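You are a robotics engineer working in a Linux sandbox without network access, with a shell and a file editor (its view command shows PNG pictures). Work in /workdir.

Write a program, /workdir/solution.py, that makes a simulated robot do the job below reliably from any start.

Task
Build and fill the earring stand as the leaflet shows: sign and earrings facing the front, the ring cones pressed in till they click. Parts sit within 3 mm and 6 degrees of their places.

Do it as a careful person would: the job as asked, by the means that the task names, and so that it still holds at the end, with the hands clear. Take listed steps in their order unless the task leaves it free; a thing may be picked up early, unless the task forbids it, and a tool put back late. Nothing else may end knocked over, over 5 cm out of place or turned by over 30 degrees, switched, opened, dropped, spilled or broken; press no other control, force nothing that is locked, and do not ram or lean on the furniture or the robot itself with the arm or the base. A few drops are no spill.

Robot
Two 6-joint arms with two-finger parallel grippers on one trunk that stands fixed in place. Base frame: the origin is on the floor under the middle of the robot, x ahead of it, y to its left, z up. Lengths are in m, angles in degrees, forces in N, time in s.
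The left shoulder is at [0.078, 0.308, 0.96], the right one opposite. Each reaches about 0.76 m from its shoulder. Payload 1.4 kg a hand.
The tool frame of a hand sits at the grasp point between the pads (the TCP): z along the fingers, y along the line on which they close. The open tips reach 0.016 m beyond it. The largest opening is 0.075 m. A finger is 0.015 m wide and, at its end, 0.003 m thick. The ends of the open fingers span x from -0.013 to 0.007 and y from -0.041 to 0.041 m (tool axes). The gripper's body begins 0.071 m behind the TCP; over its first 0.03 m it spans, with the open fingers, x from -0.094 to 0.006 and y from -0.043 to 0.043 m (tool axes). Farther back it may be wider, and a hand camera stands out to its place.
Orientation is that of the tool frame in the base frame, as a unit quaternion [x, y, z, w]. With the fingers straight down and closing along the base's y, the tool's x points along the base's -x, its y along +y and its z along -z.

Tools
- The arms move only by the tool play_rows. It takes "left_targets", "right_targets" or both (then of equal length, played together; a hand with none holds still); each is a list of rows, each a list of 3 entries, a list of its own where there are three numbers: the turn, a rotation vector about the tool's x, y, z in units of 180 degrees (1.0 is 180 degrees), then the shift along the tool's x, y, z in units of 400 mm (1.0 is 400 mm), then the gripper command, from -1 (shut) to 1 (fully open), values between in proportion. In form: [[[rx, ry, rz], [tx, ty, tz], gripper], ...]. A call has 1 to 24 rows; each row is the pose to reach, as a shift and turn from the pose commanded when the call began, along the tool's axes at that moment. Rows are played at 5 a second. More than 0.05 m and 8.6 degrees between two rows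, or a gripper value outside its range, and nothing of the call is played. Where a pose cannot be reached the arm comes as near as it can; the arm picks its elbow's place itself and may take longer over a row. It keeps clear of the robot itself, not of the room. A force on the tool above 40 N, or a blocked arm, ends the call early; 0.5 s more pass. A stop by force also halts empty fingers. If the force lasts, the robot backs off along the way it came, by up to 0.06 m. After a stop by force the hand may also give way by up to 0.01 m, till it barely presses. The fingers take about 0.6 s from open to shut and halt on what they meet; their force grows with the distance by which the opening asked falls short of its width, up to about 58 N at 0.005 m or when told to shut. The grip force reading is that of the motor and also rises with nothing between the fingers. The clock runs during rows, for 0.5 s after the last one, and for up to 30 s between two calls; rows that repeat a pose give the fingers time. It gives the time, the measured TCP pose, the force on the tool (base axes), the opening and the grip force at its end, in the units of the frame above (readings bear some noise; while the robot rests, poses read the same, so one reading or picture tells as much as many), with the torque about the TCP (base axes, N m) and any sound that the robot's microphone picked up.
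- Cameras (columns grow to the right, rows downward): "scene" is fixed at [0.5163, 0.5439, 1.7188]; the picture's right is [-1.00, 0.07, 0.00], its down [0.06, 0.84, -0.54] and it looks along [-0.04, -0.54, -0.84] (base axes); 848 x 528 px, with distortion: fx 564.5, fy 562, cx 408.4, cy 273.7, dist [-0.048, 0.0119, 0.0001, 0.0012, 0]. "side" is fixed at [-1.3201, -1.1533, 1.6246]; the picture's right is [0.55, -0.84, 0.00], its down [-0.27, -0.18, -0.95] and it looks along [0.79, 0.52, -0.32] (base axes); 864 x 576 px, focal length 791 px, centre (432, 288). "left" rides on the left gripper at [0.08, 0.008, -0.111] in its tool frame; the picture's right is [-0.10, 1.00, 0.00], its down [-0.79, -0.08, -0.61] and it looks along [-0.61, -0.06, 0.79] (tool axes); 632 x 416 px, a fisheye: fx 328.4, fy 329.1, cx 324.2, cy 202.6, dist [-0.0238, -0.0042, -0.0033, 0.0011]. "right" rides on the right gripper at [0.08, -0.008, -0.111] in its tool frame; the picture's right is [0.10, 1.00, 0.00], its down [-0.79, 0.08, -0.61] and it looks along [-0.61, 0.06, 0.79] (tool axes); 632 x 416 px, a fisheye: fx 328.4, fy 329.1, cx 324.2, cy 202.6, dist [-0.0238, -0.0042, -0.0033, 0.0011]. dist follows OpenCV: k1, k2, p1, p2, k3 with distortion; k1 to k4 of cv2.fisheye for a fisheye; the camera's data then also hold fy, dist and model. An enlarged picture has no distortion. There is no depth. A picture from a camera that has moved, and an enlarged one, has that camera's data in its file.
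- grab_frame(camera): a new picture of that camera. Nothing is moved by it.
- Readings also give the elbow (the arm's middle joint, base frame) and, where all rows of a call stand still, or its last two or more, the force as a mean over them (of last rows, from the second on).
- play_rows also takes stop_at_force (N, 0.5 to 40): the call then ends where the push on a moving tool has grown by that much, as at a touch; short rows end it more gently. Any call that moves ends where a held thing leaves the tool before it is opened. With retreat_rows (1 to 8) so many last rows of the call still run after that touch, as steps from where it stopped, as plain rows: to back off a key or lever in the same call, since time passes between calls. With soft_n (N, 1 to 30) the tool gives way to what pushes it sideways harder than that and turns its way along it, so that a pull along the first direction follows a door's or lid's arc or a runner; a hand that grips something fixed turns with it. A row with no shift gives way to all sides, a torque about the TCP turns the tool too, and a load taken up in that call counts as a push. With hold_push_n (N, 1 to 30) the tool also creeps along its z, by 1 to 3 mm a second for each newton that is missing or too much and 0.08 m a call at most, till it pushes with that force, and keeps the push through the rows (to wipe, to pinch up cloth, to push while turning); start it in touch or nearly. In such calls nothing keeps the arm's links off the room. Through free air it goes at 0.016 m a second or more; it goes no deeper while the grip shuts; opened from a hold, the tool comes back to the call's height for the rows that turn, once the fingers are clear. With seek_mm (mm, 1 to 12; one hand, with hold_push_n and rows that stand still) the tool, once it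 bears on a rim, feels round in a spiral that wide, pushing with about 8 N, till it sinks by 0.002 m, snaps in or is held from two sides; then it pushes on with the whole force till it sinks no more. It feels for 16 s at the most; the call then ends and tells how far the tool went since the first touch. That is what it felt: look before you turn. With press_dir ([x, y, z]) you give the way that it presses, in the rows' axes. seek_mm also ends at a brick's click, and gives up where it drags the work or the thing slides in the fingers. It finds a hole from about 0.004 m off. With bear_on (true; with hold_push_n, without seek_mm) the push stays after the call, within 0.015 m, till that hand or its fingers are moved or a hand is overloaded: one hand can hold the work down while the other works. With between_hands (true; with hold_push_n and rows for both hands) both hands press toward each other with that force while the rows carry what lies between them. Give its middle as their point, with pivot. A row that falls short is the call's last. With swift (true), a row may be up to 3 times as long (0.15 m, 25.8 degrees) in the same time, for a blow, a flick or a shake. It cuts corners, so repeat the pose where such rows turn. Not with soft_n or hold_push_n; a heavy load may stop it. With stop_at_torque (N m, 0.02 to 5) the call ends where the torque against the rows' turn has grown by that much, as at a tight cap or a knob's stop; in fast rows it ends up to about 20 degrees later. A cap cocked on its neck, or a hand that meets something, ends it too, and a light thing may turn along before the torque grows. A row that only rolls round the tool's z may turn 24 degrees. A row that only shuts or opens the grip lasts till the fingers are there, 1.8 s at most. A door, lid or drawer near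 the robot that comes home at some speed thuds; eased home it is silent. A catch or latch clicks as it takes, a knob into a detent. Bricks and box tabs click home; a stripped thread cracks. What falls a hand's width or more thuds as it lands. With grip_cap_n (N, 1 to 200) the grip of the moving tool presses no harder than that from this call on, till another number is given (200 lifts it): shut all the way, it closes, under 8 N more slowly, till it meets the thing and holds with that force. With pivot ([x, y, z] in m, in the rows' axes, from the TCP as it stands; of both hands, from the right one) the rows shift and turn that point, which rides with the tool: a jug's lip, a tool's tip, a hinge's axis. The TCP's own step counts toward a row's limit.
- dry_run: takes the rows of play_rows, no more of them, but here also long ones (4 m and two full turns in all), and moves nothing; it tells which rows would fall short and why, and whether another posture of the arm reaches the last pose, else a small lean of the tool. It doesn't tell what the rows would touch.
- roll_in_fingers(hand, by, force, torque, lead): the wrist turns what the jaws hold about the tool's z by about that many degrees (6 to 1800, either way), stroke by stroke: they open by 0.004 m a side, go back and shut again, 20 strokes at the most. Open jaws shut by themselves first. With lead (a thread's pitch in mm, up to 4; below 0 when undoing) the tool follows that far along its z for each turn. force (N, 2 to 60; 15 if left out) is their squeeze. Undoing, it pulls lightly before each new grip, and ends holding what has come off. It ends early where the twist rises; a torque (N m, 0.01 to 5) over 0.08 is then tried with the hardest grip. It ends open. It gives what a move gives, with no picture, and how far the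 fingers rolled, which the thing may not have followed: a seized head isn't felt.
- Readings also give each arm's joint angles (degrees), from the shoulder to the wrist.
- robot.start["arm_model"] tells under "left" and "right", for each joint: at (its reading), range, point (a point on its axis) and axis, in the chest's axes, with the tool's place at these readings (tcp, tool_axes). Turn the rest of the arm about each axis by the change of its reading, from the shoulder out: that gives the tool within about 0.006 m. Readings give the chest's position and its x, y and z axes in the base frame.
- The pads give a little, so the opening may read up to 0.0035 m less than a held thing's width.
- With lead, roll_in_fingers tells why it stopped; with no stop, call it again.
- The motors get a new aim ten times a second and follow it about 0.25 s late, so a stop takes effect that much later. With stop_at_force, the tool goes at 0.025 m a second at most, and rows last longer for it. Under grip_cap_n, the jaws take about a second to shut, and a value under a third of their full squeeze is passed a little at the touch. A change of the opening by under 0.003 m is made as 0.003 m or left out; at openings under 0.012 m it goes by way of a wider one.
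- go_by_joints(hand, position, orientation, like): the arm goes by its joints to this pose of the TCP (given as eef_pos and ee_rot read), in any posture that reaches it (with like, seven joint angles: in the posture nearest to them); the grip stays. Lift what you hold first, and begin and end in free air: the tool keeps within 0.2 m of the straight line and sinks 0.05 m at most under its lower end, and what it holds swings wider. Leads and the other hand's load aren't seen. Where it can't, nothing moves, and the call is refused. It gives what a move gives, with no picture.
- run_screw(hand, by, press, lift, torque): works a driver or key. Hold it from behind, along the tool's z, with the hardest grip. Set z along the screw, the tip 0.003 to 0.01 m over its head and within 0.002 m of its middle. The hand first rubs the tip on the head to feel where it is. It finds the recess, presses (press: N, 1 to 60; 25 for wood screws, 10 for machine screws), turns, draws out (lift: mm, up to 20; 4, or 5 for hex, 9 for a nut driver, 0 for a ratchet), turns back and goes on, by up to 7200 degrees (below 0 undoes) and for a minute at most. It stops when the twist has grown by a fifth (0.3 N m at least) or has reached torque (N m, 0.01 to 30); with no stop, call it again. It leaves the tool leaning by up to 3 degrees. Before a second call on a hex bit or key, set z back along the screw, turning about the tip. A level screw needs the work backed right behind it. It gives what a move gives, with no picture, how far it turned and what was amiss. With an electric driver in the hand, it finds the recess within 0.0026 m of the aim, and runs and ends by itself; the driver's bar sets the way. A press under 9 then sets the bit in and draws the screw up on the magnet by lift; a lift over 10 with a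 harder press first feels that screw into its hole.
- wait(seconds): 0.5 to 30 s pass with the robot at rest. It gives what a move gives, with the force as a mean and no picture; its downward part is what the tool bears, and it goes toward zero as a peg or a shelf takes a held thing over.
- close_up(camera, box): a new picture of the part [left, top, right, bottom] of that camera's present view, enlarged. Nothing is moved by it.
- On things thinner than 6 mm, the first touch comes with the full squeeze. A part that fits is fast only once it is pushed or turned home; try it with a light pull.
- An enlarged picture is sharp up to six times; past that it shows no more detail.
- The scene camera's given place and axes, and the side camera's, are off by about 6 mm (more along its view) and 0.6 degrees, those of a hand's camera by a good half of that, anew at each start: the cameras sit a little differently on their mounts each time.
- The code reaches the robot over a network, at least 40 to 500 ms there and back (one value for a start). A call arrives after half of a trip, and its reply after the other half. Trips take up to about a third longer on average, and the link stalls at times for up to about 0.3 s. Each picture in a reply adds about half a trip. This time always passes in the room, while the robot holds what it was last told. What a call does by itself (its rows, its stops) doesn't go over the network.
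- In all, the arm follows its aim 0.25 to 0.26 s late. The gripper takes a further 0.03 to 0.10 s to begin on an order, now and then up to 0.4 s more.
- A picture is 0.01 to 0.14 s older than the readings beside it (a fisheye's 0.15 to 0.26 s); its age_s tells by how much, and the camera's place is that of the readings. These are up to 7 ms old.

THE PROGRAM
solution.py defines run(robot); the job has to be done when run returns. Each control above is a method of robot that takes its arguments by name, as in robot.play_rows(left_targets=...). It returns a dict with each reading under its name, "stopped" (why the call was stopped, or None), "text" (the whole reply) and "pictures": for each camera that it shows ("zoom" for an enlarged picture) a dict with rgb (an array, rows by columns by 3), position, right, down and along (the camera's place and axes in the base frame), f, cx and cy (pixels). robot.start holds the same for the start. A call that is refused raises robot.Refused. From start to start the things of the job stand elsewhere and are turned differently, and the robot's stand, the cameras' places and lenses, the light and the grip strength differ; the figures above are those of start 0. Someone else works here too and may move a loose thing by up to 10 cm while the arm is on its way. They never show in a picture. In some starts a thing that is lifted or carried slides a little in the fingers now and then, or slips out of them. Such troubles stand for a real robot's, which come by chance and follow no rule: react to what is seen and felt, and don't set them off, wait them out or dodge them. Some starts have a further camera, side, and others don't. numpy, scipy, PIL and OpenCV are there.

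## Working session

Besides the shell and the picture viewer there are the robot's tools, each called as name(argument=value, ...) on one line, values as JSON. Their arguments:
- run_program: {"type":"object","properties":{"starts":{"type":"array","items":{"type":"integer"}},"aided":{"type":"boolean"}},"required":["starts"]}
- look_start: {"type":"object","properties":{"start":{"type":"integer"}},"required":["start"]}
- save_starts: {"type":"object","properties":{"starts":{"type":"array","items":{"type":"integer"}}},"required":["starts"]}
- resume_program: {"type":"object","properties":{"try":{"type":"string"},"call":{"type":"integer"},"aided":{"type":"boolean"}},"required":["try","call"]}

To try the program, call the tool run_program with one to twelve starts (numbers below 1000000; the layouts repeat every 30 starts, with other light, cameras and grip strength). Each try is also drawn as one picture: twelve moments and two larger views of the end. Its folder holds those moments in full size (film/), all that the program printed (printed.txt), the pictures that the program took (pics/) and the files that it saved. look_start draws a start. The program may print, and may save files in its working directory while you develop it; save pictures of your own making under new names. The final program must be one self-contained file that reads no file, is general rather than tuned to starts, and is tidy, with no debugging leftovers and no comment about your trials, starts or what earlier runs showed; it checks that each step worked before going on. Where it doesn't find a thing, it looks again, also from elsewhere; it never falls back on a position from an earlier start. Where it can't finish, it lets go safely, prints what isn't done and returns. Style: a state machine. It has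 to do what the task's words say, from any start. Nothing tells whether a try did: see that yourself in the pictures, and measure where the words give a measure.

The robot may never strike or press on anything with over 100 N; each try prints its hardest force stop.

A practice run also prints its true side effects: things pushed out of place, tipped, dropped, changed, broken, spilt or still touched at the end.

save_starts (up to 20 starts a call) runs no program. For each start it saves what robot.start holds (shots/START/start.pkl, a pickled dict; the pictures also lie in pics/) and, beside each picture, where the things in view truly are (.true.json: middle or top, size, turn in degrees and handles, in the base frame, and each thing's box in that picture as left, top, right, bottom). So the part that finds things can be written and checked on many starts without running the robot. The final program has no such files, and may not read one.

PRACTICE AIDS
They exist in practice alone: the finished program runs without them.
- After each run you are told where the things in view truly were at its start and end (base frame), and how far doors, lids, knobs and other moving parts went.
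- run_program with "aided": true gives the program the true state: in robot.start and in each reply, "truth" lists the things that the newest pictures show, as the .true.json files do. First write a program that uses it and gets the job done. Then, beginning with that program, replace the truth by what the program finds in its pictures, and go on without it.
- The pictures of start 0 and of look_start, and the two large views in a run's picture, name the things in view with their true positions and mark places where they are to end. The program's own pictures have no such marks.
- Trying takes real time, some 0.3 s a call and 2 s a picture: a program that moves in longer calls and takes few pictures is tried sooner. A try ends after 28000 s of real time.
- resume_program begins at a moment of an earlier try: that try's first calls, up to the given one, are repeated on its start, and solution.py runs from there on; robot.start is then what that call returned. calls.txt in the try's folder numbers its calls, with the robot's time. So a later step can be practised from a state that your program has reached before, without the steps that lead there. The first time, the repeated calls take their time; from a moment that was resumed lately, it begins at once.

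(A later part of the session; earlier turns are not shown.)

```bash
cd /workdir; cat src/b_shapes.py
```

```text
# ---------------------------------------------------------------- the kit's shapes (mm)


class Shape:
    """Straight edges to look for, and boxes that hide what lies behind them. Built in mm."""

    hides_itself = True

    def __init__(self):
        self.edges, self.dark, self.boxes = np.zeros((0, 2, 3)), np.zeros((0, 3)), []

    def outline(self, eye):
        return self.edges, self.dark

    def lines(self, starts, ends, dark=0.0):
        self.edges = np.concatenate([self.edges, np.stack([starts, ends], 1) * MM])
        self.dark = np.concatenate([self.dark, np.broadcast_to(dark, (len(starts), 3))])
        return self

    def solid(self, low, high):
        self.boxes.append(((np.array(low) + 0.04) * MM, (np.array(high) - 0.04) * MM))
        return self

    def chain(self, corners):
        corners = np.array(corners, float)
        return self.lines(corners[:-1], corners[1:])

    def prism(self, corners, depth):
        corners = np.array(corners, float)
        following = np.roll(corners, -1, 0)
        return self.lines(corners, following).lines(corners + depth, following + depth).lines(corners, corners + depth)

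    def block(self, x0, x1, y0, y1, z0, z1):
        self.prism([(x0, y0, z0), (x1, y0, z0), (x1, y1, z0), (x0, y1, z0)], (z1 - z0) * EZ)
        return self.solid((x0, y0, z0), (x1, y1, z1))

    def opening(self, corners):
        """The rim of a dark slot or hole."""
        corners = np.array(corners, float)
        following = np.roll(corners, -1, 0)
        return self.lines(corners, following, corners.mean(0) - (corners + following) / 2)

    def slot(self, x, y, z, half_x, half_y):
        return self.opening([(x + i * half_x, y + j * half_y, z) for i, j in ((-1, -1), (1, -1), (1, 1), (-1, 1))])

    def board(self, along, half, tops, bottoms):
        """A board cut in steps. tops and bottoms alternate places along it with the heights between them."""
        across = np.abs(np.cross(along, EZ)) * half
        sides = [[(side[i + j], side[i + 1]) for i in range(0, len(side) - 1, 2) for j in (0, 2)]
                 for side in (tops, bottoms)]
        self.prism([s * along + z * EZ - across for s, z in sides[0] + sides[1][::-1]], 2 * across)
        cuts = sorted(set(tops[::2] + bottoms[::2]))
        for start, end in zip(cuts, cuts[1:]):
            top, bottom = (side[2 * np.searchsorted(side[::2], (start + end) / 2) - 1] for side in (tops, bottoms))
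            self.solid(start * along - across + bottom * EZ, end * along + across + top * EZ)
        return self

    @cached_property
    def bounds(self):
        boxes = np.array(self.boxes)
        return boxes[:, 0].min(0), boxes[:, 1].max(0)

    @cached_property
    def points(self):
        return np.concatenate([box_points(low, high, 7 * MM) for low, high in self.boxes])

    def distance(self, points, limit):
        """How near the points come to the shape, up to a limit; below zero inside it."""
        low, high = self.bounds
        points = points[((points > low - limit) & (points < high + limit)).all(1)]
        if not len(points):
            return limit
        boxes = np.array(self.boxes)
        outside = np.maximum(boxes[:, 0] - points[:, None], points[:, None] - boxes[:, 1])
        return min(limit, (np.linalg.norm(np.maximum(outside, 0), axis=2) + np.minimum(outside.max(2), 0)).min())


def box_points(low, high, pitch):
    """Points all over a box's surface."""
    axes = [np.linspace(a, b, max(2, math.ceil((b - a) / pitch) + 1)) for a, b in zip(low, high)]
    grid = np.stack(np.meshgrid(*axes), -1).reshape(-1, 3)
    return grid[(np.isclose(grid, low) | np.isclose(grid, high)).any(1)]


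def circle(x, y, z, radius, count=16):
    angles = np.arange(count) * 2 * math.pi / count
    radius = radius * (1 + (math.pi / count) ** 2 / 3)
    return np.column_stack([x + radius * np.cos(angles), y + radius * np.sin(angles), np.full(count, z)])


class Turned(Shape):
    """A turned part, given by (height, radius) pairs; its outline depends on the eye's place."""

    hides_itself = False

    def __init__(self, profile):
        super().__init__()
        self.profile = np.array(profile, float)
        heights = np.linspace(0, self.profile[-1, 0], 6)
        for low, high in zip(heights, heights[1:]):
            radius = 0.9 * np.interp(low, *self.profile.T)
            self.solid((-radius, -radius, low), (radius, radius, high))

    def outline(self, eye):
        eye = eye / MM
        bearing, distance = math.atan2(eye[1], eye[0]), math.hypot(eye[0], eye[1])
        edges = []
        for (z0, r0), (z1, r1) in zip(self.profile, self.profile[1:]):
            cosine = (r0 + (r1 - r0) * (eye[2] - z0) / (z1 - z0)) / distance
            width = math.acos(np.clip(cosine, -1, 1))
            if abs(cosine) < 1:
                for angle in (bearing - width, bearing + width):
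                    edges.append([(r * math.cos(angle), r * math.sin(angle), z) for z, r in ((z0, r0), (z1, r1))])
        z, radius = self.profile[0]
        arc = [(radius * math.cos(a), radius * math.sin(a), z) for a in bearing + np.linspace(-1.4, 1.4, 11)]
        edges += zip(arc, arc[1:])
        return np.array(edges) * MM, np.zeros((len(edges), 3))


CHEEK_X, CHEEK_Y, TAB_DEPTH = -49, 98, 14
STEPS = [(17, 22), (55, 50), (93, 78)]
STEP_NOTCH, RAIL_NOTCH, RAIL_HEIGHT, RAIL_HALF = 6, 5, 22, 112.8
FORK, FORK_DEPTH, SIGN_NOTCH = (126, 165), 18, 12
CARD_PITCH, CARD_DEPTH = 62, 11
HOLE_X, HOLE_Y, PEG = -72, 85, 11
BASE_HEIGHT, HOLDER_HEIGHT, TRAY_HEIGHT = 19, 15, 12
STRIPS_X, STRIPS_Y = (-52.2, 2.8, 57.8), (-339, -267, -195)


def notched(half, width, depth):
    """The lower side of a board that is notched where it crosses the two cheeks."""
    return [-half, 0, -CHEEK_Y - width, depth, -CHEEK_Y + width, 0, CHEEK_Y - width, depth, CHEEK_Y + width, 0, half]


def base_shape():
    shape = Shape().block(-95, 95, -125, 125, -BASE_HEIGHT, 0)
    for side in (-1, 1):
        shape.slot(15, side * CHEEK_Y, 0, 40.3, 3.3).opening(circle(HOLE_X, side * HOLE_Y, 0, 5.4))
    return shape


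def cheek_shape():
    tops = [0]
    for (middle, height), end in zip(STEPS, (36, 74, 108)):
        tops += [height, middle - 8.5, height - STEP_NOTCH, middle + 8.5, height, end]
    tops += [FORK[1], FORK[0] - 3, FORK[1] - FORK_DEPTH, FORK[0] + 3, FORK[1], 140]
    return Shape().board(EX, 2.9, tops, [0, 0, 24, -TAB_DEPTH, 104, 0, 140])


def rail_shape():
    shape = Shape().board(EY, 7.95, [-RAIL_HALF, RAIL_HEIGHT, RAIL_HALF], notched(RAIL_HALF, 3.7, RAIL_NOTCH))
    for place in (-1, 0, 1):
        shape.slot(0, place * CARD_PITCH, RAIL_HEIGHT, 1.3, 22.6)
    return shape


def card_shape():
    shape = Shape().solid((-1, -22, 0), (1, 22, 56)).chain([(-1, -19, 56), (-1, 19, 56)])
    return shape.chain([(-1, y, z) for y, z in ((-22, 53), (-22, 3), (-20, 0), (20, 0), (22, 3), (22, 53))])


def tray_shape():
    """The tray with what is fixed to it: strips for the cards and the sign, a holder for cheeks and cones."""
    shape = Shape().solid((-207, -400, -100), (122, 400, -2))
    for inset in (0, 5):
        x0, x1, y = -207 + inset, 122 - inset, 400 - inset
        shape.chain([(x0, -y, -1.7), (x1, -y, -1.7), (x1, y, -1.7), (x0, y, -1.7), (x0, -y, -1.7)])
    for x in STRIPS_X:
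        shape.block(x - 8.1, x + 8.1, -369, -165, 0, HOLDER_HEIGHT)
        for y in STRIPS_Y:
            shape.slot(x, y, HOLDER_HEIGHT, 1.4, 23.1)
    return shape.block(-62.2, 73, 170, 325, 0, HOLDER_HEIGHT).block(-92, 88, 345, 365.3, 0, 13)


BASE, CHEEK, RAIL, CARD, TRAY = base_shape(), cheek_shape(), rail_shape(), card_shape(), tray_shape()
SIGN = Shape().board(EY, 2.4, [-115, 41.8, 115], notched(115, 3.5, SIGN_NOTCH))
CONE = Turned([(0, 13), (15, 13), (50, 3.1)])
TABLE = Shape().solid((-235, -900, -200), (600, 900, -TRAY_HEIGHT)).solid((170, -400, 0), (400, 400, 250))
TRUNK = Shape().solid((-90, -435, 760), (172, 435, 850)).solid((-45, -45, 850), (45, 45, 1700))
TRUNK.solid((20, 250, 850), (135, 365, 1250)).solid((20, -365, 850), (135, -250, 1250))


# ---------------------------------------------------------------- the hand's shape (mm, tool axes)

FINGER_BACK = np.array([(16, -4.5), (-17, -34), (-39, -61), (-47, -95), (-60, -96)])
FINGER_THICKNESS = np.array([(16, 1.6), (10, 3.1), (-13, 7.1), (-50, 23), (-60, 24)])
FINGER_FRONT = 6.5
PALM = [((-97, -44, -86), (7, 44, -58)), ((-74, -29, -185), (-16, 29, -86)), ((66, -24, -134), (98, 24, -102)),
        ((-16, -14, -150), (80, 14, -120))]
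PALM_POINTS = np.concatenate([box_points(low, high, 11) for low, high in PALM]) * MM


def finger_section(z):
    """Where a finger's back lies, and how thick the finger is, at a place along it."""
    return [np.interp(-z, -table[:, 0], table[:, 1]) for table in (FINGER_BACK, FINGER_THICKNESS)]


@lru_cache(maxsize=None)
def finger_points(opening):
    points = []
    for z in np.r_[np.linspace(16, -16, 9), np.linspace(-23, -58, 6)]:
        back, thickness = finger_section(z)
        for x in np.linspace(FINGER_FRONT, back, min(10, 2 + int((FINGER_FRONT - back) / 5))):
            points += [(x, opening / 2, z), (x, opening / 2 + thickness, z)]
    return np.concatenate([points, np.array(points) * [1, -1, 1]]) * MM


@lru_cache(maxsize=None)
def hand_shape(opening):
    shape = Shape()
    for low, high in PALM:
        shape.solid(low, high)
    for z in range(4, -57, -12):
        back, thickness = finger_section(z)
        for y in (opening / 2, -opening / 2 - thickness):
            shape.solid((back, y, z), (FINGER_FRONT, y + thickness, z + 12))
    return shape


def finger_outlines(opening):
    """The edges of the fingers that the hand's own camera sees against the background."""
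    shape = Shape()
    for side in (1, -1):
        for edge in ([(6.5, 1.8, 15), (6.5, 3.1, 10), (6.5, 7.1, -13), (6.5, 20.6, -45)],
                     [(-5.4, 0.2, 15), (-16.1, 0.15, 3), (-34, 1.3, -17), (-45, 2.5, -26)]):
            shape.chain((np.array(edge) + EY * opening / 2) * [1, side, 1])
    return shape


def hand_screen(tool_in_camera, opening):
    """A test for points (in the camera's frame) that the camera's own gripper hides."""
    fingers = finger_points(round(opening))
    pieces = [box_points((-97, -50, -86), (8, 50, -56), 200) * MM]
    for side in (1, -1):
        finger = fingers[side * fingers[:, 1] >= 0]
        pieces += [finger[finger[:, 2] > -17 * MM], finger[finger[:, 2] < -11 * MM]]
    hulls = [ConvexHull(apply(tool_in_camera, points)).equations for points in pieces]

    def screen(points):
        result = np.zeros(len(points), bool)
        for planes in hulls:
            rate = points @ planes[:, :3].T + 1e-12
            share = (1.3 * MM - planes[:, 3]) / rate
            result |= np.where(rate < 0, share, 0).max(1) < np.where(rate > 0, share, 1).min(1)
        return result

    return screen
```

```bash
cd /workdir; cat src/c_vision.py src/c_finder.py
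```

```text
# ---------------------------------------------------------------- vision


Sight = namedtuple("Sight", "views camera screen grey", defaults=[None])


def no_screen(points):
    return np.zeros(len(points), bool)


class View:
    """One picture with its lens."""

    def __init__(self, picture):
        axes = np.array([picture["right"], picture["down"], picture["along"]]).T
        self.frame = pose(picture["position"], Rotation.from_matrix(axes).as_matrix())
        self.focal = np.array([picture["f"], picture.get("fy", picture["f"])])
        self.centre = np.array([picture["cx"], picture["cy"]]) - 0.5
        self.model = picture.get("model")
        self.dist = picture.get("dist")
        self.rgb = np.asarray(picture["rgb"], np.float32)
        self.size = np.array(self.rgb.shape[1::-1])
        self.tone = cv2.GaussianBlur(self.rgb, (0, 0), 0.7) + 20

    def project(self, points):
        """Pixels of points given in the camera's frame."""
        flat = points[..., :2] / np.maximum(points[..., 2:], 1e-3)
        r2 = (flat ** 2).sum(-1, keepdims=True)
        if self.model == "fisheye":
            r = np.sqrt(r2) + 1e-9
            angle = np.arctan(r)
            flat = flat * angle * np.polyval(np.r_[self.dist[::-1], 1], angle ** 2) / r
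        elif self.model == "radial":
            k1, k2, p1, p2, k3 = self.dist
            r2 = np.minimum(r2, 1.5)
            x, y = flat[..., :1], flat[..., 1:]
            skew = np.concatenate([2 * p1 * x * y + p2 * (r2 + 2 * x * x), p1 * (r2 + 2 * y * y) + 2 * p2 * x * y], -1)
            flat = flat * (1 + r2 * (k1 + r2 * (k2 + r2 * k3))) + skew
        return flat * self.focal + self.centre

    def shows(self, points, border=3):
        pixels = self.project(points)
        inside = ((pixels > border) & (pixels < self.size - 1 - border)).all(-1)
        return inside & (points[..., 2] > 0.5 * np.linalg.norm(points, axis=-1))

    def sample(self, image, pixels):
        flat = pixels.reshape(len(pixels), -1, 2).astype(np.float32)
        values = cv2.remap(image, flat, None, cv2.INTER_LINEAR, borderMode=cv2.BORDER_REPLICATE)
        return values.reshape(pixels.shape[:-1] + image.shape[2:])


def spread(shift=(0, 0, 0), turn=(0, 0, 0), about=(0, 0, 0)):
    """How far a pose may be off, in mm and degrees: one column for each free motion."""
    matrix = np.diag(np.r_[np.array(shift) * MM, np.array(turn) * DEG])
    matrix[:3, 3:] = np.cross(about, matrix[3:, 3:].T).T
    return matrix[:, np.abs(matrix).sum(0) > 0]


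def carried(motions, frame):
    """The same motions, given in the axes of a frame that rides along."""
    shifts = motions[:3] + np.cross(motions[3:].T, frame[:3, 3]).T
    return np.vstack([frame[:3, :3].T @ shifts, frame[:3, :3].T @ motions[3:]])


class Body:
    """A shape with a pose in its parent's frame (the robot's without one)."""

    def __init__(self, shape, local, parent=None):
        self.shape, self.local, self.parent = shape, local, parent

    @property
    def frame(self):
        return self.local if self.parent is None else self.parent.frame @ self.local

    def lineage(self):
        return [self] + ([] if self.parent is None else self.parent.lineage())


def nudged(frame, motion):
    return frame @ pose(motion[:3], rot(motion[3:]))


def hidden(points, eye, body):
    """Which points the body hides from the eye."""
    if not body.shape.boxes:
        return np.zeros(len(points), bool)
    to_body = inv(body.frame)
    starts = apply(to_body, points)
    rays = apply(to_body, eye) - starts
    scale = 1 / np.where(np.abs(rays) < 1e-9, 1e-9, rays)

    def cross(low, high):
        a, b = (low - starts) * scale, (high - starts) * scale
        return np.maximum(np.minimum(a, b).max(1), 0) < np.minimum(np.maximum(a, b).min(1), 1)

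    result = cross(*body.shape.bounds)
    return np.any([cross(*box) for box in body.shape.boxes], 0) if result.any() else result


def colours_at(sight, points, blockers):
    """The logarithms of the colours that the wide picture shows at those of the points that it can see."""
    view, eye = sight.views[0], sight.camera.frame
    seen = apply(inv(eye), points)
    clear = view.shows(seen) & ~sight.screen(seen) & ~np.any([hidden(points, eye[:3, 3], body) for body in blockers], 0)
    return np.log(view.sample(view.tone, view.project(seen[clear]))) if clear.any() else np.zeros((0, 3))


def likeness(colours, tint):
    """From 0 to 1: how near colours come to a tint of red to green, blue to green and brightness, shade allowed for."""
    red, blue, light = colours[..., 0] - colours[..., 1], colours[..., 2] - colours[..., 1], colours.mean(-1) - tint[2]
    off = ((red - tint[0]) ** 2 + (blue - tint[1]) ** 2) / 0.13 ** 2 + (light / np.where(light > 0, 0.3, 0.7)) ** 2
    return 1 / (1 + (off / 2.5) ** 3)


class Marks:
    """Points on the model edges that a view shows, each with the picture's edges found beside it."""

    CANDIDATES = 5

    def __init__(self, view, sight, bodies, pitch, blockers=()):
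        self.view, self.camera = view, sight.camera
        eye, to_camera = self.camera.frame[:3, 3], inv(self.camera.frame)
        ends, owners, dark = [], [], []
        for index, body in enumerate(bodies):
            edges, sides = body.shape.outline(apply(inv(body.frame), eye))
            ends.append(apply(body.frame, edges))
            dark.append(sides @ body.frame[:3, :3].T)
            owners.append(np.full(len(edges), index))
        ends, owners, dark = np.concatenate(ends), np.concatenate(owners), np.concatenate(dark)
        rays = ends - eye
        rays /= np.linalg.norm(rays, axis=2, keepdims=True)
        lengths = np.linalg.norm(rays[:, 0] - rays[:, 1], axis=1) * view.focal[0]
        counts = np.where(lengths > 4, np.maximum(1, lengths // pitch), 0).astype(int)
        edge = np.repeat(np.arange(len(ends)), counts)
        share = (np.arange(len(edge)) - np.repeat(np.cumsum(counts) - counts, counts) + 0.5) / counts[edge]
        points = ends[edge, 0] + share[:, None] * (ends[edge, 1] - ends[edge, 0])
        seen = apply(to_camera, points)
        keep = view.shows(seen) & ~sight.screen(seen)
        edge, share, points = edge[keep], share[keep], points[keep]
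        keep = np.ones(len(edge), bool)
        for index, body in enumerate([*bodies, *blockers]):
            tested = keep & ((owners[edge] != index) | body.shape.hides_itself)
            keep[tested] = ~hidden(points[tested], eye, body)
        self.edge, self.share, self.points = edge[keep], share[keep], points[keep]
        self.owner = owners[self.edge]
        along = (ends[self.edge, 1] - ends[self.edge, 0]) @ to_camera[:3, :3].T
        seen = apply(to_camera, self.points)
        self.pixels = view.project(seen)
        slope = np.stack([view.project(seen + 1e-5 * axis) - self.pixels for axis in np.eye(3)], -1) / 1e-5
        self.tangent = np.einsum("nij,nj->ni", slope, along)
        self.tangent /= np.linalg.norm(self.tangent, axis=1, keepdims=True) + 1e-12
        self.normal = self.tangent[:, ::-1] * [1, -1]
        self.gain = np.einsum("ni,nij->nj", self.normal, slope) @ to_camera[:3, :3]
        self.polarity = np.sign(np.einsum("ni,ni->n", self.gain, dark[self.edge]))
        crowd = np.bincount(self.edge, minlength=1)[self.edge]
        self.leeway = np.hypot(1.1, 0.3 * MM * np.linalg.norm(self.gain, axis=1))
        self.noise = np.sqrt(0.5 ** 2 + crowd * (0.12 ** 2 + (0.1 * MM) ** 2 * (self.gain ** 2).sum(1)))

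    def slopes(self, node, doubt, bodies):
        """How the marks move across their edges with each free motion of one node."""
        moved = np.array([node in body.lineage() for body in bodies], float) - (node in self.camera.lineage())
        frame = node.frame
        gain = self.gain @ frame[:3, :3]
        arms = apply(inv(frame), self.points)
        return moved[self.owner, None] * (np.hstack([gain, np.cross(arms, gain)]) @ doubt)

    def search(self, reach):
        """Offsets and strengths of the sharpest colour steps within reach of each mark."""
        radius = int(reach.max()) + 4
        steps = np.arange(-radius, radius + 1)
        grid = (self.pixels[:, None, None] + steps[None, :, None, None] * self.normal[:, None, None]
                + np.linspace(-2.4, 2.4, 5)[None, None, :, None] * self.tangent[:, None, None])
        profile = self.view.sample(self.view.tone, grid).mean(2)
        change = np.gradient(profile, axis=1)
        light = change.mean(2)
        strength = np.sqrt(light ** 2 + 1.5 * ((change - light[..., None]) ** 2).mean(2))
        strength *= np.where(light * self.polarity[:, None] > 0, 0.15, 1.0)
        left, middle, right = strength[:, 2:-4], strength[:, 3:-3], strength[:, 4:-2]
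        sharp = (middle - 0.8 * np.minimum(strength[:, :-6], strength[:, 6:])) / profile[:, 3:-3].mean(2) - 0.003
        offsets = steps[3:-3] + 0.5 * (left - right) / np.minimum(left - 2 * middle + right, -1e-9)
        peak = (middle > left) & (middle >= right) & (sharp > 0) & (np.abs(steps[3:-3]) <= reach[:, None])
        value = np.where(peak, sharp / (np.abs(sharp) + 0.02), 0)
        best = np.argsort(-value * np.exp(-0.5 * (steps[3:-3] / reach[:, None]) ** 2), axis=1)[:, :self.CANDIDATES]
        return np.take_along_axis(np.where(peak, offsets, 0), best, 1), np.take_along_axis(value, best, 1)


class Fit:
    """Moves the camera and the bodies, within the doubt about each, till the model edges lie on the pictures'."""

    def __init__(self, sights, bodies, doubts, blockers=(), rounds=3, starts=1500):
        self.sights, self.bodies, self.doubts, self.blockers = sights, bodies, doubts, blockers
        self.columns = np.cumsum([0] + [doubt.shape[1] for doubt in doubts.values()])
        self.before = [node.local for node in doubts]
        self.state = np.zeros(self.columns[-1])
        self.random = np.random.default_rng(0)
        self.support = np.zeros(len(bodies))
        self.count = np.zeros(len(bodies), int)
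        for index in range(rounds):
            if not self.improve(0.3 ** index, starts if index == 0 else starts // 8, index == rounds - 1):
                break

    def improve(self, share, starts, last):
        self.marks = [Marks(view, sight, self.bodies, 8 if last else 14, self.blockers)
                      for sight in self.sights for view in sight.views]
        self.marks = [marks for marks in self.marks if len(marks.edge)]
        if not self.marks:
            return False
        slopes = [np.hstack([marks.slopes(*pair, self.bodies) for pair in self.doubts.items()]) for marks in self.marks]
        reach = [np.clip(3 * share * np.linalg.norm(slope, axis=1), 5, 90) for slope in slopes]
        found = [marks.search(limit) for marks, limit in zip(self.marks, reach)]
        self.offsets, self.values = (np.concatenate(part).astype(np.float32) for part in zip(*found))
        self.slope, reach = np.concatenate(slopes), np.concatenate(reach)
        self.noise = np.concatenate([marks.noise for marks in self.marks])
        step = self.best_step(share, starts, reach)
        self.place(self.state + step)
        owner = np.concatenate([marks.owner for marks in self.marks])
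        self.weight, self.target = self.match(step[None], 1.2)
        self.miss = self.target[0] - self.slope @ step
        self.count = np.bincount(owner, minlength=len(self.bodies))
        near = self.match(step[None], np.concatenate([marks.leeway for marks in self.marks]))[0][0]
        self.support = np.bincount(owner, near, len(self.bodies)) / np.maximum(self.count, 1)
        return True

    def match(self, steps, width, rows=slice(None)):
        """For each trial step: every mark's best picture edge, as a weight and an offset."""
        offsets = self.offsets[rows]
        miss = (offsets - (steps @ self.slope[rows].T).astype(np.float32)[..., None]) / np.reshape(width, (-1, 1))
        weights = self.values[rows] * np.exp(-0.5 * miss ** 2)
        best = weights.argmax(2)
        return weights.max(2), offsets[np.arange(len(offsets)), best]

    def merit(self, steps, width, rows=slice(None)):
        worth = self.noise[rows] ** -0.5
        agreement = self.match(steps, width, rows)[0] @ worth * (self.noise ** -0.5).sum() / worth.sum()
        return agreement - 0.5 * ((self.state + steps) ** 2).sum(1)

    def best_step(self, share, starts, reach):
        """Tries many poses, lets the most promising ones settle on the edges, and keeps the best."""
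        rows = self.random.permutation(len(reach))[:350]
        steps = share * self.random.standard_normal((starts, len(self.state)))
        steps[0] = 0
        ranks = np.argsort(-self.merit(steps, np.maximum(reach[rows] / 12, 1.5), rows))
        steps = steps[np.r_[0, ranks[:max(4, starts // 60)]]]
        for scale in (8, 8, 12, 12, 18, 25, 35, 50, 100, 100):
            steps = self.settle(steps, np.maximum(reach / scale, 1.3))
        steps = steps[[self.merit(steps, 1.3).argmax()]]
        for _ in range(4):
            steps = self.settle(steps, 1.0)
        return steps[0]

    def settle(self, steps, width):
        weights, targets = self.match(steps, width)
        weights = weights / (self.noise ** 2 + (np.asarray(width) - 1.0) ** 2)
        weighted = weights[:, None, :] * self.slope.T
        matrices = weighted @ self.slope + np.eye(len(self.state))
        return np.linalg.solve(matrices, weighted @ targets[..., None] - self.state[:, None])[..., 0]

    def place(self, state):
        self.state = state
        for (node, doubt), local, first in zip(self.doubts.items(), self.before, self.columns):
            node.local = nudged(local, doubt @ state[first:first + doubt.shape[1]])

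    def undo(self):
        self.place(np.zeros_like(self.state))

    def agreement(self, whole=None):
        """How well the pictures bear out a body with all that it carries (0 to 1), and on how many marks."""
        chosen = [i for i, body in enumerate(self.bodies) if whole is None or whole in body.lineage()]
        count = self.count[chosen].sum()
        return (self.support[chosen] @ self.count[chosen]) / max(count, 1), count

    def evidence(self):
        """The marks that the pictures bear out, less those that they don't."""
        share, count = self.agreement()
        return (share - 0.4) * count


class Finder:
    """Lays a picture's edges flat on level planes, to find a known outline anywhere in a region (mm) of a frame."""

    def __init__(self, sight, frame, region, known=(), tint=None, cell=2.0):
        self.view, self.screen, self.frame, self.cell = sight.views[0], sight.screen, frame, cell
        self.to_camera = inv(sight.camera.frame) @ frame
        self.grid = np.stack(np.meshgrid(*(np.arange(low, high, cell) for low, high in region), indexing="ij"), -1)
        self.unexplained = np.ones(self.view.rgb.shape[:2], np.float32)
        if tint is not None:
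            patches = cv2.erode(likeness(np.log(self.view.tone) - sight.grey, tint).astype(np.float32), np.ones((3, 3)))
            self.unexplained = cv2.dilate(patches, np.ones((9, 9)))
        for pixel in Marks(self.view, sight, known, 2).pixels if known else ():
            cv2.circle(self.unexplained, tuple(np.round(pixel).astype(int).tolist()), 1, 0.0, -1)
        self.fields = {}

    def field(self, height):
        """The edges in one plane, as vectors at twice their angle."""
        if height not in self.fields:
            points = apply(self.to_camera, np.dstack([self.grid, np.full(self.grid.shape[:2], height)]) * MM)
            pixels = self.view.project(points)
            tone = cv2.GaussianBlur(np.log(self.view.sample(self.view.tone, pixels)), (0, 0), 0.6)
            slope = np.gradient(tone, axis=0) + 1j * np.gradient(tone, axis=1)
            light = slope.mean(2)
            field = light ** 2 + 3 * ((slope - light[..., None]) ** 2).mean(2)
            strength = np.sqrt(np.abs(field))
            ridge = np.maximum(strength - 0.9 * cv2.GaussianBlur(strength, (0, 0), 1.5) - 0.001, 0)
            weight = ridge / (ridge + 0.006) * self.view.shows(points) * self.view.sample(self.unexplained, pixels)
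            weight[weight > 0] *= ~self.screen(points[weight > 0])
            field *= weight / (np.abs(field) + 1e-12)
            self.fields[height] = cv2.GaussianBlur(np.dstack([field.real, field.imag]).astype(np.float32), (0, 0), 0.7)
        return self.fields[height]

    def scores(self, edges):
        """For each place in the region, the length (mm) of these level edges that the picture shows there."""
        total = 0
        heights = np.round(edges[:, 0, 2])
        for height in np.unique(heights):
            cells, vectors = [], []
            for start, end in edges[heights == height, :, :2] / self.cell:
                way = complex(*(end - start))
                count = math.ceil(abs(way))
                cells.append(start + (np.arange(count)[:, None] + 0.5) / count * (end - start))
                vectors += [-way ** 2 / abs(way) / count * self.cell] * count
            cells, vectors = np.round(np.concatenate(cells)).astype(int), np.array(vectors)
            half = np.abs(cells).max(0)
            kernel = np.zeros((*(2 * half + 1), 2), np.float32)
            np.add.at(kernel, tuple((cells + half).T), np.column_stack([vectors.real, vectors.imag]))
            padded = np.pad(self.field(height), [(half[0],) * 2, (half[1],) * 2, (0, 0)])
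            total = total + cv2.matchTemplate(padded, kernel, cv2.TM_CCORR)
        return total

    def best(self, edges, yaws, count):
        """The best places for level edges (mm) at any of some turns, as (score, level frame), each well apart."""
        score, choice = np.full(self.grid.shape[:2], -np.inf), np.zeros(self.grid.shape[:2])
        for yaw in yaws:
            trial = self.scores(edges @ turned(yaw).T)
            score, choice = np.maximum(score, trial), np.where(trial > score, yaw, choice)
        found = []
        for _ in range(count):
            cell = np.unravel_index(score.argmax(), score.shape)
            found.append((score[cell], self.frame @ at(*self.grid[cell], 0, turned(choice[cell]))))
            offset = (self.grid - self.grid[cell]) @ turned(choice[cell])[:2, :2]
            score[(np.abs(offset) < np.abs(edges[..., :2]).max((0, 1)) / 2 + 4).all(2)] = -np.inf
        return found


def laid_down(shape, rotation):
    """The pose in which a shape, so turned, lies on level ground with its middle over the origin."""
    points = shape.points @ rotation.T
    low, high = points.min(0), points.max(0)
    return pose(-np.r_[(low + high)[:2] / 2, low[2]], rotation)


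def length_of(edges):
    return np.linalg.norm(edges[:, 1] - edges[:, 0], axis=1).sum()


def top_edges(shape, frame):
    """The level edges (mm) of a shape in a pose that can be seen from any side above it."""
    edges = apply(frame, shape.edges)
    edges = edges[np.abs(edges[:, 0, 2] - edges[:, 1, 2]) < 0.1 * MM]
    middles, body = edges.mean(1), Body(shape, frame)
    covered = [hidden(middles, np.array([x, y, 9.0]), body) for x, y in ((2, 2), (2, -2), (-2, 2), (-2, -2))]
    return edges[~np.any(covered, 0)] / MM
```

```bash
cd /workdir; cat src/d_arm.py
```

```text
# ---------------------------------------------------------------- arms


class Arm:
    """Moves one hand to true poses, and learns from its camera how far the joints' readings are off."""

    SWING = np.array([1.1, 0, 0, 0, 1.2, 1.2]) * DEG
    STIFFNESS = np.array([80, 80, 80, 10, 10, 10])
    BACKLASH = np.array([0.25, 0.08, 0.08, 0.1, 0.15, 0.15]) * DEG

    def __init__(self, robot, side):
        start = robot.start
        self.robot, self.side = robot, side
        self.chain = Chain(start["arm_model"][side], pose(start["chest position"], np.array(start["chest axes"]).T))
        self.camera = Body(None, np.eye(4))
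        self.sights = np.zeros((0, 12))
        self.kernel_inverse = np.zeros((0, 0))
        self.mount = self.built_mount = inv(self.reading_in(start)) @ View(start["pictures"][side]).frame
        self.read(start)
        self.command, self.slack = self.angles, np.zeros(6)
        self.opening = 75.0
        self.load, self.held_width = None, 0.0
        self.heard = ""
        self.grey = None

    @property
    def tool(self):
        return self.camera.local @ inv(self.mount)

    @property
    def body(self):
        return Body(hand_shape(round(self.width)), inv(self.mount), self.camera)

    def reading_in(self, reply):
        return pose(reply[self.side + "_eef_pos"], Rotation.from_quat(reply[self.side + "_ee_rot"]).as_matrix())

    def read(self, reply):
        seed = np.array(reply[self.side + "_joint angles"])[Chain.JOINTS] * DEG
        self.width = reply[self.side + "_grip_width"] / MM
        self.take_reading(self.reading_in(reply), seed)

    def take_reading(self, reading, seed):
        self.angles = self.chain.solve(reading, seed)
        self.camera.local = self.chain.forward(self.angles + self.offset(self.angles)) @ self.mount

    @staticmethod
    def kernel(a, b):
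        """How alike the joints' errors are in two postures."""
        squares = (((a[:, None] - b) / DEG * [1, 1, 0.7, 0.6, 0.6, 0.3]) ** 2).sum(2)
        return (1.8 ** 2 + 0.6 ** 2 * np.exp(-squares / (2 * 25 ** 2)) + 0.15 ** 2 * np.exp(-squares / 32)) * DEG ** 2

    def offset(self, angles):
        return (self.kernel(angles[None], self.sights[:, :6]) @ self.kernel_inverse @ self.sights[:, 6:])[0]

    def camera_doubt(self):
        here, likeness = self.angles[None], self.kernel(self.angles[None], self.sights[:, :6])
        variance = (self.kernel(here, here) - likeness @ self.kernel_inverse @ likeness.T)[0, 0]
        tool, jacobian = self.chain.jacobian(self.angles)
        motions = carried(np.kron(np.eye(2), tool[:3, :3].T) @ jacobian, self.mount)
        return motions * np.sqrt(variance + self.BACKLASH ** 2)

    def learn(self):
        """Takes the camera's fitted place as a measure of the joints' errors in this posture."""
        sight = np.r_[self.angles, self.chain.solve(self.tool, self.angles) - self.angles]
        distinct = np.abs(self.sights[:, :6] - self.angles).max(1) > 1.5 * DEG
        self.sights = np.vstack([self.sights[distinct][-80:], sight])
        postures = self.sights[:, :6]
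        self.kernel_inverse = np.linalg.inv(self.kernel(postures, postures) + (0.1 * DEG) ** 2 * np.eye(len(postures)))

    def pictures(self, focus=None, size=240):
        """The hand camera's picture, and an enlarged part of it around a point."""
        wide = View(self.robot.grab_frame(camera=self.side)["pictures"][self.side])
        self.take_reading(wide.frame @ inv(self.built_mount), self.angles)
        if focus is None:
            return [wide]
        corner = np.clip(wide.project(apply(inv(self.camera.frame), focus)) - size / 2, 0, wide.size - 1 - size)
        box = [int(value) for value in np.r_[corner, corner + size]]
        return [wide, View(self.robot.close_up(camera=self.side, box=box)["pictures"]["zoom"])]

    def find_mount(self, views):
        """Finds where the camera truly sits, from the open fingers in its pictures."""
        camera, fingers = Body(None, self.built_mount), Body(finger_outlines(self.width), np.eye(4))
        fit = Fit([Sight(views, camera, no_screen)], [fingers], {camera: spread((3, 3, 3.5), (0.3, 0.3, 0.3))}, starts=800)
        if fit.agreement()[0] > 0.4:
            self.camera.local = self.tool @ camera.local
            self.mount = camera.local

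    def posture(self, tool):
        """The joint readings at which the tool would truly be at this pose, and their margin in degrees."""
        angles = self.chain.posture(tool)
        if gap(self.chain.forward(angles), tool)[0] > MM:
            return angles, -90.0
        angles = angles - self.offset(angles)
        return angles, self.chain.margin(angles) / DEG

    def drive(self, tool):
        """The joint command for a true pose near the present one."""
        angles = self.chain.solve(tool, self.angles)
        if gap(self.chain.forward(angles), tool)[0] > 10 * MM:
            raise Trouble(f"a pose is out of the {self.side} arm's reach")
        return angles - self.offset(angles) + self.slack

    def play(self, commands, opening=None, strict=True, **options):
        """Plays joint commands, one to a row."""
        self.opening = self.opening if opening is None else float(np.clip(opening, 0, 75))
        low, high = self.chain.limits + np.array([[1.0], [-1.0]]) * DEG
        path = [self.command]
        for command in np.clip(commands, low, high):
            steps = gap(self.chain.forward(path[-1]), self.chain.forward(command)) / (45 * MM, 7.5 * DEG)
            path += list(np.linspace(path[-1], command, int(steps.max()) + 2)[1:])
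        for first in range(1, len(path), 24):
            from_start = inv(self.chain.forward(self.command))
            moves = [from_start @ self.chain.forward(command) for command in path[first:first + 24]]
            rows = [[(rotvec(m) / math.pi).tolist(), (m[:3, 3] / 0.4).tolist(), self.opening / 37.5 - 1] for m in moves]
            reply = self.robot.play_rows(**{self.side + "_targets": rows}, **options)
            self.read(reply)
            self.heard += str(reply.get("heard", ""))
            self.command = path[first + len(rows) - 1]
            if reply["stopped"] or "out of reach" in reply["text"]:
                self.resume(reply)
                if not strict:
                    return
                raise Trouble(f"the {self.side} arm fell short: {reply['stopped'] or 'out of reach'}")

    def resume(self, reply):
        """After a call that ended early, makes the place where the arm stands its command."""
        self.command = self.angles
        if "now the measured one" in reply["text"]:
            return
        try:
            self.read(self.robot.go_by_joints(hand=self.side, position=list(reply[self.side + "_eef_pos"]),
                                              orientation=list(reply[self.side + "_ee_rot"]),
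                                              like=list(reply[self.side + "_joint angles"])))
        except self.robot.Refused:
            pass

    def set_grip(self, opening, force=200):
        self.play([self.command] * 4, opening, grip_cap_n=force)

    def slide(self, tool, step=4.0):
        """A straight move, in steps of so many millimetres."""
        start = self.tool
        distance, angle = gap(start, tool)
        count = int(max(distance / MM, 2 * angle / DEG) / step) + 2
        self.play([self.drive(blend(start, tool, share)) for share in np.linspace(0, 1, count)[1:]])

    def land(self, tool, height=12.0):
        """Comes down onto a pose; each joint arrives from the same side every time, so that it repeats well."""
        above = self.drive(raised(tool, height))
        swing = [above + share * self.SWING for share in (0, 0, 1, 1, 1, 0.7, 0.45, 0.25, 0.1, 0)]
        self.play(swing + [self.drive(raised(tool, z)) for z in np.r_[np.linspace(height, 0, 9)[1:], 0]])

    def correct(self, aimed, gain=1.0, limit=3.0):
        """Allows for how far the tool has ended from the aimed pose."""
        error = np.linalg.solve(self.chain.jacobian(self.angles)[1], difference(self.tool, aimed))
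        self.slack = np.clip(self.slack - gain * error, -limit * DEG, limit * DEG)

    def yielding(self, angles, point, force):
        """How far the soft joints give way when the hand pushes at a point with a force."""
        tool, jacobian = self.chain.jacobian(angles)
        return jacobian.T @ np.r_[force, np.cross(point - tool[:3, 3], force)] / self.STIFFNESS

    def push(self, frame, point, force, rows, strict=True):
        """Leads the load toward a pose, in which it would push with a point of it and a force (N)."""
        tool = frame @ self.grip_pose()
        command = self.drive(tool) + self.yielding(self.chain.solve(tool, self.angles), apply(frame, point), force)
        self.play(list(np.linspace(self.command, command, rows + 1)[1:]) + [command], strict=strict)

    def relax(self):
        """Stops pressing on whatever the hand or its load touches."""
        self.play(np.linspace(self.command, self.angles, 4)[1:])

    def hold(self, part, grip):
        """Takes a part on: the fingers have centred it, but along them it sits where the hand happened to be."""
        off = inv(part.frame @ grip) @ self.tool
        grip = grip @ pose(off[:3, 3] * [1, 0, 1], rot(rotvec(off) * EY))
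        self.load = part
        part.parent, part.local = self.camera, inv(grip @ self.mount)
        self.held_width = self.width

    def grip_pose(self):
        """The tool's pose in the frame of the part that it holds."""
        return inv(self.mount @ self.load.local)
```

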